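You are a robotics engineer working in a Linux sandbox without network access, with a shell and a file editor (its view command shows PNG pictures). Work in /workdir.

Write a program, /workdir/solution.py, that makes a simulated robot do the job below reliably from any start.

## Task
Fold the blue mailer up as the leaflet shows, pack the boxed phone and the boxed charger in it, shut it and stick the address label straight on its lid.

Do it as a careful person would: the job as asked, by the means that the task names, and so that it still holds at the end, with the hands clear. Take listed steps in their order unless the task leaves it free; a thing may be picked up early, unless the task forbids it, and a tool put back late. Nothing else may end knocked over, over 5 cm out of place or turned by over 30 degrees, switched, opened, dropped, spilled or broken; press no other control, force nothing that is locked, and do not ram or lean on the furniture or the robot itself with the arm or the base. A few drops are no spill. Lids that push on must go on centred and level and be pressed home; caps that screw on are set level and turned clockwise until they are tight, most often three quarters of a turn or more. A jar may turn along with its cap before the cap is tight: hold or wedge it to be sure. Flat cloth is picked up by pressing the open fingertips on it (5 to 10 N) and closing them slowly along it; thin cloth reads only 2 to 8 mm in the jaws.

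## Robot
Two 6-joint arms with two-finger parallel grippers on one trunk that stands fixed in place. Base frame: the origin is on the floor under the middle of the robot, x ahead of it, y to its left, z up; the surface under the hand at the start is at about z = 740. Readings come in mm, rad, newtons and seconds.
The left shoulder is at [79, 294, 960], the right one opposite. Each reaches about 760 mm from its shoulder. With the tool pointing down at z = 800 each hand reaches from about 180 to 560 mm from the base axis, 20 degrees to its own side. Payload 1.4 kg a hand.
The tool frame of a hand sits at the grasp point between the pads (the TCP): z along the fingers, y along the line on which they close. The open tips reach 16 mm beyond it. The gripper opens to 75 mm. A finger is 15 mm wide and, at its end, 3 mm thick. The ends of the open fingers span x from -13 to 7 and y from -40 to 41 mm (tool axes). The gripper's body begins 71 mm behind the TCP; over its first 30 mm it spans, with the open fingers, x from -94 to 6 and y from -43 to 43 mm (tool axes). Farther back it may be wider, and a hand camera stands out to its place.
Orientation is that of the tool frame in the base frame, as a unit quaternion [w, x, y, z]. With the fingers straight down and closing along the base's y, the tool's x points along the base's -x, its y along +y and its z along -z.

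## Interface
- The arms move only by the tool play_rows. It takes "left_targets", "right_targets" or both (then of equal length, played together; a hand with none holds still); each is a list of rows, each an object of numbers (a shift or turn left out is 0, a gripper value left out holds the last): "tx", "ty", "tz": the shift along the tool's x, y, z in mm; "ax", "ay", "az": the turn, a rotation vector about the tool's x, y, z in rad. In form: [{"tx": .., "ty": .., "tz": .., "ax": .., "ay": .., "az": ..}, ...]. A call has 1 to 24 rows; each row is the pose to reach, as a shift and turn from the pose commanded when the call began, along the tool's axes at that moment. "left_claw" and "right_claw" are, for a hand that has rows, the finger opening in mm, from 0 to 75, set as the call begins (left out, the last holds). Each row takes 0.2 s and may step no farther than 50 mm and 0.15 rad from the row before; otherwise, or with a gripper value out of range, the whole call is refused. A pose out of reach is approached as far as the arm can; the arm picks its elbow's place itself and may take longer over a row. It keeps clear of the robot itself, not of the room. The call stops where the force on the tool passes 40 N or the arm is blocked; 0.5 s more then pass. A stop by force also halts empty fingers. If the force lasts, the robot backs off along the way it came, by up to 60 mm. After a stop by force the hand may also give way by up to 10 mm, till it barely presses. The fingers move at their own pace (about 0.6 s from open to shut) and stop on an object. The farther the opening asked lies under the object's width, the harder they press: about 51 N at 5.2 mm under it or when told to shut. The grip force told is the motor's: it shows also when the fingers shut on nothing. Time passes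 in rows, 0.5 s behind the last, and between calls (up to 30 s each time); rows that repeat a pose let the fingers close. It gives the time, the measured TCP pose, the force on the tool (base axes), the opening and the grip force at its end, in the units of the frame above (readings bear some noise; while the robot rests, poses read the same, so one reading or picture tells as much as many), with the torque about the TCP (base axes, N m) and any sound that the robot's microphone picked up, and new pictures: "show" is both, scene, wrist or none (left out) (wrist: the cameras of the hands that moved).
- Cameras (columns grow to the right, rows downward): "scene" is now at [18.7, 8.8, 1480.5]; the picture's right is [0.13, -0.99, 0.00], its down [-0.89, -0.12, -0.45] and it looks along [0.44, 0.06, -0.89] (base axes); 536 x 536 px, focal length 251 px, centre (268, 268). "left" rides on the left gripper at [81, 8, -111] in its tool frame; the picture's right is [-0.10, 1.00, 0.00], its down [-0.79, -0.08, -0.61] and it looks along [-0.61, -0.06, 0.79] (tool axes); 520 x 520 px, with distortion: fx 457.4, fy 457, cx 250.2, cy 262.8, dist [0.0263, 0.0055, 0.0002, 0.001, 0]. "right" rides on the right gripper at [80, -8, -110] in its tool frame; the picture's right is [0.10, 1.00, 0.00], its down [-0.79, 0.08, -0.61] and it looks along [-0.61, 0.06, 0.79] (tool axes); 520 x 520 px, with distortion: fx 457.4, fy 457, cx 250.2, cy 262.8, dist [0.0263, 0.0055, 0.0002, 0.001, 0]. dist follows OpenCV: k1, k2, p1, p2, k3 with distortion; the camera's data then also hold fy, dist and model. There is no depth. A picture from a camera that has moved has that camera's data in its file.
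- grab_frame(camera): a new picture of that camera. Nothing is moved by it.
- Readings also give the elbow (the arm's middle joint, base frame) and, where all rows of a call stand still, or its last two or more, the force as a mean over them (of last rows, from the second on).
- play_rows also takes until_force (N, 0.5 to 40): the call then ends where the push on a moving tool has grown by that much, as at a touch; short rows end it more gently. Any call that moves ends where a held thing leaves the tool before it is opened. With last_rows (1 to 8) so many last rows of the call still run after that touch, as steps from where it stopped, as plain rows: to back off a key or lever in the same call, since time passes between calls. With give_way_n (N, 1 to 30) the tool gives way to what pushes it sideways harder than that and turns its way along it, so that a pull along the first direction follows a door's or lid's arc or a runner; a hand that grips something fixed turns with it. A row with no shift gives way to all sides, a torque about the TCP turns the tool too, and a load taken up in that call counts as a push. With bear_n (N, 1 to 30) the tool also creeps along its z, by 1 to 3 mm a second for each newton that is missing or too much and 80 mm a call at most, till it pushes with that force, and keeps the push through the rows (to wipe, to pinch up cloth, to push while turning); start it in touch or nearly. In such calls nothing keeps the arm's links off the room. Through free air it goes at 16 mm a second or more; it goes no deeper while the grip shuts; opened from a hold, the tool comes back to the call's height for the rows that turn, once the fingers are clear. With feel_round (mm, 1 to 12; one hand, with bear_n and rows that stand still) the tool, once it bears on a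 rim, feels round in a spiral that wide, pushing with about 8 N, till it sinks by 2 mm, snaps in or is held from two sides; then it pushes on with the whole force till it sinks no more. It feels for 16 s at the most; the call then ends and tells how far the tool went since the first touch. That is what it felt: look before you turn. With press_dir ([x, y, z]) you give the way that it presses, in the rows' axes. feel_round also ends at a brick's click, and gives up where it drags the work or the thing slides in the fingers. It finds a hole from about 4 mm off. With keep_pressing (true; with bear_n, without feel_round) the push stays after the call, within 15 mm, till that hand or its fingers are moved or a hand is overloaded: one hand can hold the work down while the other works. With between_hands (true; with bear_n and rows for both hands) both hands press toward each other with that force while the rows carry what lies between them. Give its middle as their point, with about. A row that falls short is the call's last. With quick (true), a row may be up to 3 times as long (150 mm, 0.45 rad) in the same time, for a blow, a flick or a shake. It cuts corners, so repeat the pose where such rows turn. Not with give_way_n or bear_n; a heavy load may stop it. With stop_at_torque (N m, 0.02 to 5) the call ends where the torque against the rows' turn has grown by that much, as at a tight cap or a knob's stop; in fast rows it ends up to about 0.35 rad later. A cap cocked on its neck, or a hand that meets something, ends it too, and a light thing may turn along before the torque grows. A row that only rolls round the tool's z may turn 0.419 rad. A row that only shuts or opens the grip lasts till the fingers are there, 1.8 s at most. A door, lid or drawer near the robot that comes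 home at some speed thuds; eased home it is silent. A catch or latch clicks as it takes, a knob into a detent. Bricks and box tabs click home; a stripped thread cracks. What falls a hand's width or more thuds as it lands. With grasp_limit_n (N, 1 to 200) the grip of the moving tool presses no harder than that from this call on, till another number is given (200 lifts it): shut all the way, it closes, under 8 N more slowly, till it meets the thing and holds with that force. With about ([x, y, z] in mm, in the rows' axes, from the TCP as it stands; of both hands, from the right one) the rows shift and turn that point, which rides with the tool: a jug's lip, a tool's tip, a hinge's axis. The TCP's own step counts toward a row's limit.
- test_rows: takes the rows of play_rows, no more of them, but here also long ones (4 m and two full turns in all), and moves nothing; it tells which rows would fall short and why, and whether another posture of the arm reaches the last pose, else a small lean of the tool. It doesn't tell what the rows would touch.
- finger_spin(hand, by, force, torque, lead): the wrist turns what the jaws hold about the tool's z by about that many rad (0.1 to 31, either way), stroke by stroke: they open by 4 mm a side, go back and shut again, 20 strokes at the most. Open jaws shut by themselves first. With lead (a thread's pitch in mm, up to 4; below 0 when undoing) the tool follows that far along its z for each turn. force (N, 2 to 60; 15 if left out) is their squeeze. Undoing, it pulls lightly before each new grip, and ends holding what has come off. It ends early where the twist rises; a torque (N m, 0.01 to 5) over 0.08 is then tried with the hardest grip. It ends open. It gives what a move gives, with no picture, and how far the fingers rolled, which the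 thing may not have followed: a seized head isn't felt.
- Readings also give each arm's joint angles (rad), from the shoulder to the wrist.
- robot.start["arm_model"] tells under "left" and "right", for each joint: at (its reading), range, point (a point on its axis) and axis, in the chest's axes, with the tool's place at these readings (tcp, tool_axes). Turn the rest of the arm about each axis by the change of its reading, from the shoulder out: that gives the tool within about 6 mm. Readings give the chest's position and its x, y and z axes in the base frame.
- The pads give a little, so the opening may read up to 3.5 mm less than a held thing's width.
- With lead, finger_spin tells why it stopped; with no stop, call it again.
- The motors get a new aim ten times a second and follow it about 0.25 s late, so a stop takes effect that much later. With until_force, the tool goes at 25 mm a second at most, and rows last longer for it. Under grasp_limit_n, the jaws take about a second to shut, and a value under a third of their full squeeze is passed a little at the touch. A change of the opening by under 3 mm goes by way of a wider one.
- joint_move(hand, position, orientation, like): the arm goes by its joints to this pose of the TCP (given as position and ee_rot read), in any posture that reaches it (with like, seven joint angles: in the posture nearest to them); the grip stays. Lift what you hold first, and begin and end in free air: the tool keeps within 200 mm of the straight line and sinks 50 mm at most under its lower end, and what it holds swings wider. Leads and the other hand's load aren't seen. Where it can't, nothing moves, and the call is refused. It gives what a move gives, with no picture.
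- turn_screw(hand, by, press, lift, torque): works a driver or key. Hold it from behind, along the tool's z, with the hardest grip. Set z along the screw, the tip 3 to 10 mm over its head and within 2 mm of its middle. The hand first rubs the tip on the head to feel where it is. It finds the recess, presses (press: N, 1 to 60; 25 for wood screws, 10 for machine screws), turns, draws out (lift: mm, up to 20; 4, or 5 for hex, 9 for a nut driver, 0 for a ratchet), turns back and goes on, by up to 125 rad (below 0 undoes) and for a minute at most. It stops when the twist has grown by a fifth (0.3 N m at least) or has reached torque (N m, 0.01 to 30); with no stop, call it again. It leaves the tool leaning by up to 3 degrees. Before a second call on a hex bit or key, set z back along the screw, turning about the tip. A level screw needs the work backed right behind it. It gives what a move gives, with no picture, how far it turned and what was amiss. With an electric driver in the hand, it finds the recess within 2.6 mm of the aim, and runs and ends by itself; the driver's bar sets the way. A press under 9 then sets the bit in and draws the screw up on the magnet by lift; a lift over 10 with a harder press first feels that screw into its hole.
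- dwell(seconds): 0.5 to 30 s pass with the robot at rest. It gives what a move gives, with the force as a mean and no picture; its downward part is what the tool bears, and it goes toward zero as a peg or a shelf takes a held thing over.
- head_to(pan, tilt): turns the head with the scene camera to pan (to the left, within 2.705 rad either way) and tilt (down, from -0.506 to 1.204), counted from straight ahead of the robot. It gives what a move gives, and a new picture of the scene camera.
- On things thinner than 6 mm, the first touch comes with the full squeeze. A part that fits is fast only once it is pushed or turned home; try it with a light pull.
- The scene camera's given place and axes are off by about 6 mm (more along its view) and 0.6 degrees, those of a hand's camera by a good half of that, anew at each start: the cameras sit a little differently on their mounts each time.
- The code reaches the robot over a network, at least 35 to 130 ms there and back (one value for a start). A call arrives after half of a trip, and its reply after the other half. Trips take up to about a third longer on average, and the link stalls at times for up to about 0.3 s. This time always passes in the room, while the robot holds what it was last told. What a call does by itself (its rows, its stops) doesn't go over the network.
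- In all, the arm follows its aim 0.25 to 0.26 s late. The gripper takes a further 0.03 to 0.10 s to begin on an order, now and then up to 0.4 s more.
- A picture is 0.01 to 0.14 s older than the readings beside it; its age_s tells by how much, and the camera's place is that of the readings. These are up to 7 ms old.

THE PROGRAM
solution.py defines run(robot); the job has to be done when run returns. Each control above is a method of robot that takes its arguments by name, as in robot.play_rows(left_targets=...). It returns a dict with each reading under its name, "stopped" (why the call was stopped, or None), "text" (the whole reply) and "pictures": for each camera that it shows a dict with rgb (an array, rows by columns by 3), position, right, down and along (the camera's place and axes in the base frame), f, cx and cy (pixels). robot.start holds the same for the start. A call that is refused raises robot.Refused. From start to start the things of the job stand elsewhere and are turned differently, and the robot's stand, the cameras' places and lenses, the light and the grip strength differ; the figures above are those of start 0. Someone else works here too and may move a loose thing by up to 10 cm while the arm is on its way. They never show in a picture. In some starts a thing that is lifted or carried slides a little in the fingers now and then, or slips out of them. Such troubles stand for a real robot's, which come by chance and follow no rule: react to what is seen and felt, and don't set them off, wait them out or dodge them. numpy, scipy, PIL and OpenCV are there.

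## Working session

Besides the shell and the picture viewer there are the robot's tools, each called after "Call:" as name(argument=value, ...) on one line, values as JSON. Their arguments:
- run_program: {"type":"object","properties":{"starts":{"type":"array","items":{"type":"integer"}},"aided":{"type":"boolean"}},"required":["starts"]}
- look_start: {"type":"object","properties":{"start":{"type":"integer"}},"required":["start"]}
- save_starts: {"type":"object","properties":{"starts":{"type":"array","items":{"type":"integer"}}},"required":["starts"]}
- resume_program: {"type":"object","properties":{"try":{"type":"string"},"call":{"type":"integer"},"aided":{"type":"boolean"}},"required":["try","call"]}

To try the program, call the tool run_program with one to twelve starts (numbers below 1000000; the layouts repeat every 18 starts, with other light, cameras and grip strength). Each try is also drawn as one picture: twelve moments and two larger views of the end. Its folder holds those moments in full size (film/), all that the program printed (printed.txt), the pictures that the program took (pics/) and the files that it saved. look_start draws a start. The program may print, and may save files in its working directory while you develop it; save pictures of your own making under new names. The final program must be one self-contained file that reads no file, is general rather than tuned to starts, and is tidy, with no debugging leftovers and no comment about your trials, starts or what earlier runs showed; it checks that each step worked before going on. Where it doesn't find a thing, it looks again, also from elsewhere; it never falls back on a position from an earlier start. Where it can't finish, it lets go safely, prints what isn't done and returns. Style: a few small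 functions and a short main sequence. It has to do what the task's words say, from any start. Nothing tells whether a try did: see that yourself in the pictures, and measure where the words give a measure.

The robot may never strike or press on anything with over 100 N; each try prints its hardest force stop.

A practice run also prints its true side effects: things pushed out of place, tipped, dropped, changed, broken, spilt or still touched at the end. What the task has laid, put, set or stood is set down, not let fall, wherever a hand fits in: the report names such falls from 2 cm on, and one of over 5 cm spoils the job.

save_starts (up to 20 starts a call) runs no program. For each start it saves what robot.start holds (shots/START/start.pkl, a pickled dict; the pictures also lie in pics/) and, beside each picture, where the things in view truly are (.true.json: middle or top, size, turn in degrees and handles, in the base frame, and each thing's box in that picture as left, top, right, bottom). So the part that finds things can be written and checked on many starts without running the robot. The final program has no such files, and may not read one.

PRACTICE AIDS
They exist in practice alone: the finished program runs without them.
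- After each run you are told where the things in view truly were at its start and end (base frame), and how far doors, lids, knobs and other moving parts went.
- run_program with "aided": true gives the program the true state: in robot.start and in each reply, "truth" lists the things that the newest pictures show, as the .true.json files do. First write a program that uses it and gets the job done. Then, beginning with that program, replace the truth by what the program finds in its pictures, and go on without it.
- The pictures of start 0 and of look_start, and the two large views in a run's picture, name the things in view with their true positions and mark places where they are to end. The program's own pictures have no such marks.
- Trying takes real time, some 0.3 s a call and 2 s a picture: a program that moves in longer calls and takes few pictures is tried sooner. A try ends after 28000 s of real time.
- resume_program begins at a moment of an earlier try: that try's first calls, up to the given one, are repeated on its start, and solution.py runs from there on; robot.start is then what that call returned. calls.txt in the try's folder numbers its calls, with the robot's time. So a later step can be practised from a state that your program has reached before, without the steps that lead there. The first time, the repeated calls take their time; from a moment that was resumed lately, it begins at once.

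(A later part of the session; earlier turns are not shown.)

View /workdir/v/s0.png

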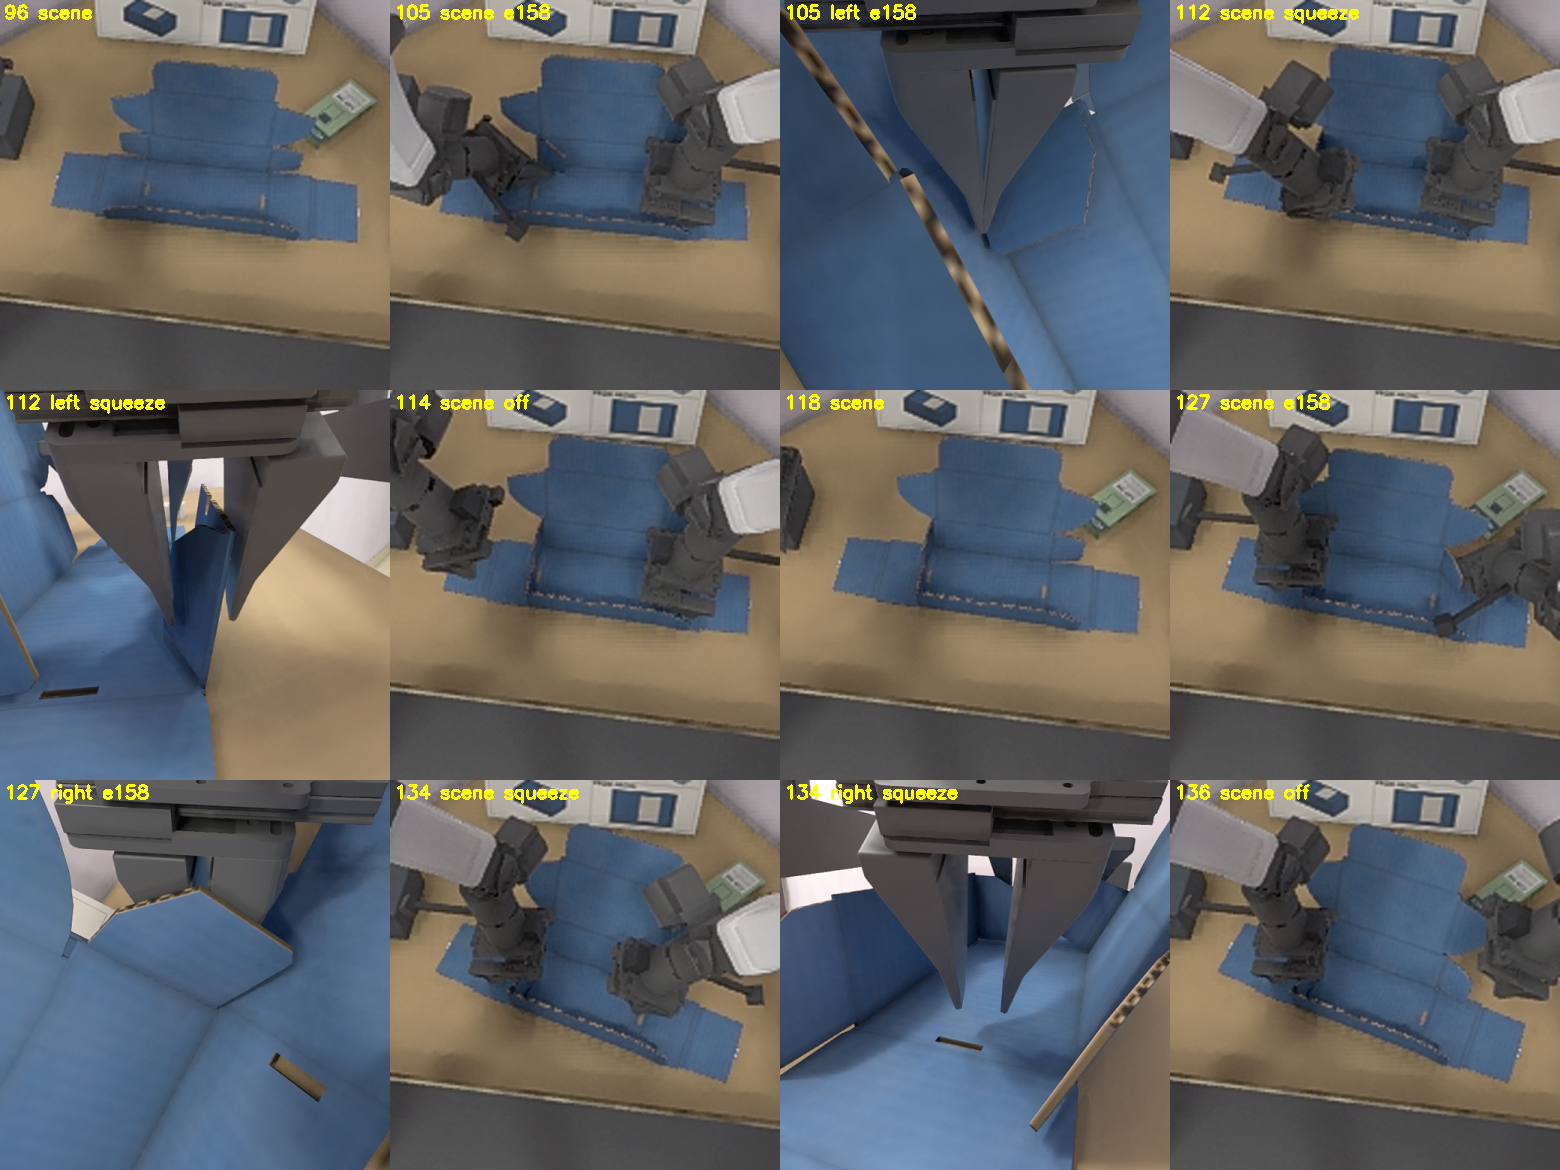

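```bash
cd /workdir; ls dev; cat solution.py; wc -l dev/*.py
```

```text
__pycache__
box.py
cal.pkl
clr.py
clr2.py
ctl.py
errm.py
exp.py
fitfk.py
fits.pkl
geo.py
kin.py
last.sh
lay.py
mkcal.py
opt.py
plan.py
raw.py
servo.py
srch.py
st.py
sweep_back.py
t.py
t2.py
tmpl.py
vis0.py
import sys; sys.path.insert(0,'/workdir/dev')
from st import *
def run(robot):
    x=X.load(robot,'051_start0/state_walls.pkl'); locate(x)
    try:
        for sd in (1,-1):
            w=H(x,sd); h=H(x,sd,True)
            hold(h,(-5,-140,3),tilt(90,0,-12),w=60); back_ear(x,sd); front_ear(x,sd); w.park(); unhold(h); locate(x); x.keep(f'ears{sd}')
        nudge(x,1); H(x,1).park(); locate(x); x.keep('ears')
    finally: x.sheet()
   29 dev/box.py
   26 dev/clr.py
   19 dev/clr2.py
  144 dev/ctl.py
   33 dev/errm.py
  204 dev/exp.py
   35 dev/fitfk.py
   48 dev/geo.py
  107 dev/kin.py
   23 dev/lay.py
   24 dev/mkcal.py
   47 dev/opt.py
   35 dev/plan.py
   26 dev/raw.py
   33 dev/servo.py
   19 dev/srch.py
  153 dev/st.py
   22 dev/sweep_back.py
    8 dev/t.py
   11 dev/t2.py
   75 dev/tmpl.py
   15 dev/vis0.py
 1136 total
```

```bash
cd /workdir/dev; cat kin.py ctl.py box.py
```

```text
import numpy as np
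from scipy.spatial.transform import Rotation as Rot

SIDE = {'left': 1, 'right': -1}
Q_MIN = np.array([-2.583, -1.535, 0.035, -1.535, 0.035, -2.059])
Q_MAX = np.array([3.019, 2.059, 3.054, 1.535, 3.106, 2.059])
FLANGE = np.array([[0., 0, 1], [0, 1, 0], [-1, 0, 0]])
DOWN = np.diag([-1., 1, -1])


def rx(a):
    c, s = np.cos(a), np.sin(a)
    return np.array([[1, 0, 0], [0, c, -s], [0, s, c]])


def ry(a):
    c, s = np.cos(a), np.sin(a)
    return np.array([[c, 0, s], [0, 1, 0], [-s, 0, c]])


def rz(a):
    c, s = np.cos(a), np.sin(a)
    return np.array([[c, -s, 0], [s, c, 0], [0, 0, 1]])


def frame(R=np.eye(3), p=(0, 0, 0)):
    T = np.eye(4)
    T[:3, :3], T[:3, 3] = R, p
    return T


def inv(T):
    return frame(T[:3, :3].T, -T[:3, :3].T @ T[:3, 3])


def apply(T, p):
    return np.asarray(p, float) @ T[:3, :3].T + T[:3, 3]


def twist(v):
    return frame(Rot.from_rotvec(v[3:]).as_matrix(), v[:3])


def untwist(T):
    return np.r_[T[:3, 3], Rot.from_matrix(T[:3, :3]).as_rotvec()]


def chain(hand, q):
    """Joint points, joint axes and the tool frame at joint angles q."""
    s = SIDE[hand]
    p0 = np.array([60., 300 * s, 960])
    R0 = rz(-s * q[0])
    p1 = p0 + R0 @ [20, 0, 0]
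    p2 = p1 + R0 @ ry(q[1]) @ [0, 0, 264]
    p3 = p2 + R0 @ ry(q[1] + q[2] - np.pi / 2) @ [245, 0, 60]
    R3 = R0 @ ry(q[1] + q[2] + q[3] - np.pi / 2)
    p4 = p3 + R3 @ [74, 0, 0]
    R4 = R3 @ rz(s * (q[4] - np.pi / 2))
    R5 = R4 @ rx(-s * q[5])
    axes = np.array([[0, 0, -s], R0[:, 1], R0[:, 1], R0[:, 1], s * R3[:, 2], -s * R4[:, 0]])
    return np.array([p0, p1, p2, p3, p4, p4]), axes, frame(R5 @ FLANGE, p4 + R5 @ [166.3, 0, -44])


def fk(hand, q):
    return chain(hand, q)[2]


def jacobian(hand, q):
    points, axes, T = chain(hand, q)
    return np.vstack([np.cross(axes, T[:3, 3] - points).T, axes.T])


def ik(hand, T):
    """Joint angles for a tool frame, or None where the arm is too short."""
    s = SIDE[hand]
    w = apply(T, [-44, 0, -166.3]) - [60, 300 * s, 960]
    turn = np.arctan2(w[1], w[0])
    M = rz(-turn) @ T[:3, :3] @ FLANGE.T
    yaw, pitch = np.arcsin(M[1, 0]), np.arctan2(-M[2, 0], M[0, 0])
    if pitch < -np.pi / 2:
        pitch += 2 * np.pi
    N = rz(-yaw) @ ry(-pitch) @ M
    u, v = np.hypot(w[0], w[1]) - 20 - 74 * np.cos(pitch), w[2] + 74 * np.sin(pitch)
    fore, d = np.hypot(245, 60), np.hypot(u, v)
    c = (d * d - 264 ** 2 - fore ** 2) / (2 * 264 * fore)
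    if abs(c) > 1:
        return None
    bend = np.arccos(c)
    q1 = np.arctan2(u, v) - np.arctan2(fore * np.sin(bend), 264 + fore * c)
    q2 = bend + np.arctan2(60, 245)
    return np.array([-s * turn, q1, q2, pitch + np.pi / 2 - q1 - q2, np.pi / 2 + s * yaw, -s * np.arctan2(N[2, 1], N[1, 1])])


def margin(hand, T):
    """How far (rad) the nearest joint is from its limit at this tool frame; below 0 if out of reach."""
    q = ik(hand, T)
    return -1. if q is None else min((q - Q_MIN).min(), (Q_MAX - q).min(), q[2] - 0.4)


def blend(A, B, t):
    turn = Rot.from_matrix(A[:3, :3].T @ B[:3, :3]).as_rotvec()
    return frame(A[:3, :3] @ Rot.from_rotvec(turn * t).as_matrix(), A[:3, 3] + t * (B[:3, 3] - A[:3, 3]))


def gap(A, B):
    d = untwist(inv(A) @ B)
    return np.linalg.norm(d[:3]), np.linalg.norm(d[3:])
from kin import *

STIFF = np.array([80, 80, 80, 10, 10, 10]) * 1e3       # N mm / rad
DRAG = np.array([6, 16, 11, 7, 3, 8]) * 1e-3           # joint friction as a lag, rad
HOME_Q = np.array([.4, .6, 1.5, 1., 1.57, 0])
# joint zeros, flex under gravity, gain errors, backlash, arm mount, camera mount
ARM_SPREAD = np.r_[.015, .02, .02, .03, .03, .05, 0, 2e-3, 4e-3, .015, .01, .01, np.full(6, .01), np.full(6, 2e-3),
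                   1, 1, 1, .01, .015, .005, 4, 4, 4, .005, .005, .005]


def sag(hand, q):
    """Torque (N m) of the arm's own weight about each joint."""
    points, axes, T = chain(hand, q)
    spots = [(points[1] + points[2]) / 2, (points[2] + points[3]) / 2, (points[3] + points[4]) / 2, apply(T, [-35, 0, -115])]
    out = np.zeros(6)
    for spot, mass, n in zip(spots, (1.4, 1., .5, .9), (2, 3, 4, 6)):
        arm = spot - points[:n]
        out[:n] += mass * 9.81e-3 * (axes[:n, 1] * arm[:, 0] - axes[:n, 0] * arm[:, 1])
    return out


def true_tool(hand, q, way, e):
    """Where the tool is at motor angles q, by the error model e."""
    base = frame(p=[60, 300 * SIDE[hand], 960])
    bent = q + e[:6] + e[6:12] * sag(hand, q) + e[12:18] * (q - HOME_Q) + e[18:24] * way
    return base @ twist(e[24:30]) @ inv(base) @ fk(hand, bent)


def read_tool(reply, hand):
    return frame(Rot.from_quat(np.array(reply[hand + '_ee_rot'])[[1, 2, 3, 0]]).as_matrix(), reply[hand + '_position'])


class Arm:
    def __init__(self, hand, reply):
        self.hand = hand
        self.err = np.zeros(len(ARM_SPREAD))
        self.aim = read_tool(reply, hand)
        self.way = np.zeros(6)
        self.load = np.zeros(6)
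        self.wrench = np.zeros(6)
        self.read(reply)
        self.goal_q = self.q
        self.goal = self.pose

    def read(self, reply):
        self.q = ik(self.hand, read_tool(reply, self.hand))
        self.width = reply[self.hand + '_width']

    @property
    def pose(self):
        return true_tool(self.hand, self.q, self.way, self.err)

    @property
    def lag(self):
        return ik(self.hand, self.aim) - self.q

    def motors(self, T):
        q = ik(self.hand, T)
        for _ in range(3):
            q = q + ik(self.hand, T) - ik(self.hand, true_tool(self.hand, q, self.way, self.err))
        return q

    def push(self):
        """Force (N) that the fingertips exert, from how far the joints lag."""
        J = jacobian(self.hand, self.q)
        arm = self.pose[:3, :3] @ [0, 0, 16]
        J = J[:3] + np.cross(J[3:].T, arm).T
        w = 1 / (STIFF * DRAG)
        return np.linalg.lstsq(J.T * w[:, None], STIFF * (self.lag - .7 * DRAG * self.way) * w, rcond=None)[0]

    def command(self, T, force):
        q = self.motors(T)
        self.way = np.clip(self.way + (q - self.goal_q) / 1.5e-3, -1, 1)
        J = jacobian(self.hand, q)
        torque = J.T @ np.r_[force[:3], np.cross(T[:3, :3] @ [0, 0, 16], force[:3]) + (force[3:] if len(force) > 3 else 0)]
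        self.goal, self.goal_q, self.wrench = T, q, force
        shift, turn = gap(fk(self.hand, q), fk(self.hand, q + torque / STIFF))
        give = torque / STIFF / max(1, shift / 92, turn / .3)
        return fk(self.hand, np.clip(q + DRAG * self.way + give, Q_MIN + .02, Q_MAX - .02))

    def mend(self):
        """The aim that takes out what the joints still miss of their goal."""
        miss = self.goal_q - self.q
        back = (miss * self.way < 0) & (np.abs(miss) > 2e-3)
        step = miss * np.where((miss * self.way > 0) | back, 1, 0) + np.where(back, -1.6 * DRAG * self.way, 0)
        self.way = np.where(back, -self.way, self.way)
        return fk(self.hand, ik(self.hand, self.aim) + np.clip(step, -.04, .04))


def lean(yaw, to=0., tilt=0.):
    """Fingers down with the camera looking toward yaw, then tilted to point toward `to` (degrees)."""
    yaw, to, tilt = np.radians([yaw, to, tilt])
    return rz(to) @ ry(-tilt) @ rz(yaw - to) @ DOWN


def at(point, R, finger=0.):
    """The tool frame that puts the fingertips, or the tip `finger` mm along y, on a point."""
    return frame(R, np.asarray(point, float) - R @ [0, finger, 16])


class Rig:
    def __init__(self, robot):
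        self.robot = robot
        self.reply = robot.start
        self.arms = {hand: Arm(hand, robot.start) for hand in SIDE}

    def play(self, aims, **options):
        rows = {hand + '_targets': [dict(zip(('tx', 'ty', 'tz', 'ax', 'ay', 'az'), map(float, untwist(inv(self.arms[hand].aim) @ T))))
                                    for T in path] for hand, path in aims.items()}
        self.reply = self.robot.play_rows(**rows, **options)
        for hand, path in aims.items():
            self.arms[hand].aim = path[-1]
        for arm in self.arms.values():
            arm.read(self.reply)
        if 'out of reach' in self.reply['text']:
            raise RuntimeError('out of reach')
        if 'now the measured' in self.reply['text']:
            for hand, arm in self.arms.items():
                arm.aim, arm.goal, arm.goal_q, arm.wrench = read_tool(self.reply, hand), arm.pose, arm.q, np.zeros(6)

    def move(self, paths, step=25., claw=None, settle=0, hold=0, show='none', **options):
        """Take the hands through their lists of (true tool frame, wrench), side by side."""
        paths = {hand: [(self.arms[hand].goal, self.arms[hand].wrench)] + path for hand, path in paths.items()}
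        aims = {hand: [] for hand in paths}
        last = {hand: self.arms[hand].aim for hand in paths}
        for k in range(max(map(len, paths.values())) - 1):
            legs = {hand: (path[min(k, len(path) - 1)], path[min(k + 1, len(path) - 1)]) for hand, path in paths.items()}
            n = int(np.ceil(max(1, *(max(gap(A, B)[0] / step, gap(A, B)[1] / min(.11, step / 100), np.linalg.norm((g - f)[:3]) / 7)
                                     for (A, f), (B, g) in legs.values()))))
            for t in np.arange(1, n + 1) / n:
                new = {hand: self.arms[hand].command(blend(A, B, t), f + (g - f) * t) for hand, ((A, f), (B, g)) in legs.items()}
                m = int(np.ceil(max(1, *(max(d / 45, a / .14) for d, a in (gap(last[hand], new[hand]) for hand in new)))))
                for hand in new:
                    aims[hand] += [blend(last[hand], new[hand], (i + 1) / m) for i in range(m)]
                last = new
        for hand in aims:
            aims[hand] += [last[hand]] * hold
        count = len(next(iter(aims.values())))
        claws = {hand + '_claw': float(width) for hand, width in (claw or {}).items()}
        for k in range(0, count, 24):
            self.play({hand: path[k:k + 24] for hand, path in aims.items()}, show=show if k + 24 >= count and not settle else 'none', **claws, **options)
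            claws = {}
        for k in range(settle):
            self.play({hand: [self.arms[hand].mend()] for hand in paths}, show=show if k == settle - 1 else 'none')
from kin import *

UP = np.array([0, 0, 1.])
# panel: parent, a point on its crease, the way it runs from there, its outline on the flat blank
PANELS = {'base': (None, (0, 0), (1, 0), [(-51.6, -93.2), (51.6, -93.2), (51.6, 93.2), (-51.6, 93.2)]),
          'front': ('base', (-51.6, 0), (-1, 0), [(-51.6, -90), (-51.6, 90), (-114.6, 90), (-114.6, -90)]),
          'back': ('base', (51.6, 0), (1, 0), [(51.6, -90), (114.2, -90), (114.2, 90), (51.6, 90)]),
          'lid': ('back', (114.2, 0), (1, 0), [(114.2, -82.5), (215, -82.5), (215, 82.5), (114.2, 82.5)]),
          'tuck': ('lid', (215, 0), (1, 0), [(215, -77.3), (251, -77.3), (261, -74.3), (268, -67.3), (271, -57),
                                             (271, 57), (268, 67.3), (261, 74.3), (251, 77.3), (215, 77.3)])}
for s in (1, -1):
    for name, parent, y, outline in (
            ('front ear', 'front', 90, [(-112.8, 90), (-55, 90), (-54.5, 132), (-58, 137), (-98, 137), (-111.5, 112)]),
            ('back ear', 'back', 90, [(55, 90), (112.8, 90), (111.5, 112), (98, 137), (58, 137), (54.5, 132)]),
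            ('wing', 'lid', 82.5, [(116, 82.5), (207.2, 82.5), (188.3, 136), (158, 136), (139.5, 124), (127.3, 110.5), (120.3, 97)]),
            ('outer', 'base', 93.2, [(-51.6, 93.2), (51.6, 93.2), (53, 156.3), (-53, 156.3)]),
            ('top', ('outer', s), 156.3, [(-48.4, 156.3), (48.4, 156.3), (48.2, 163), (-48.2, 163)]),
            ('inner', ('top', s), 163, [(-48.2, 163), (48.2, 163), (46, 223.3), (-46, 223.3)])):
        PANELS[name, s] = (parent, (0, y * s), (0, s), [(a, b * s) for a, b in outline][::s])


def folded(angles):
    """The frame that carries each panel's points from the flat blank to where they are at these angles (degrees)."""
    frames = {None: np.eye(4)}
    for name, (parent, point, out, _) in PANELS.items():
        R = Rot.from_rotvec(np.cross([*out, 0], UP) * np.radians(angles.get(name, 0))).as_matrix()
        pivot = np.array([*point, 1.5])
        frames[name] = frames[parent] @ frame(R, pivot - R @ pivot)
    return frames
```

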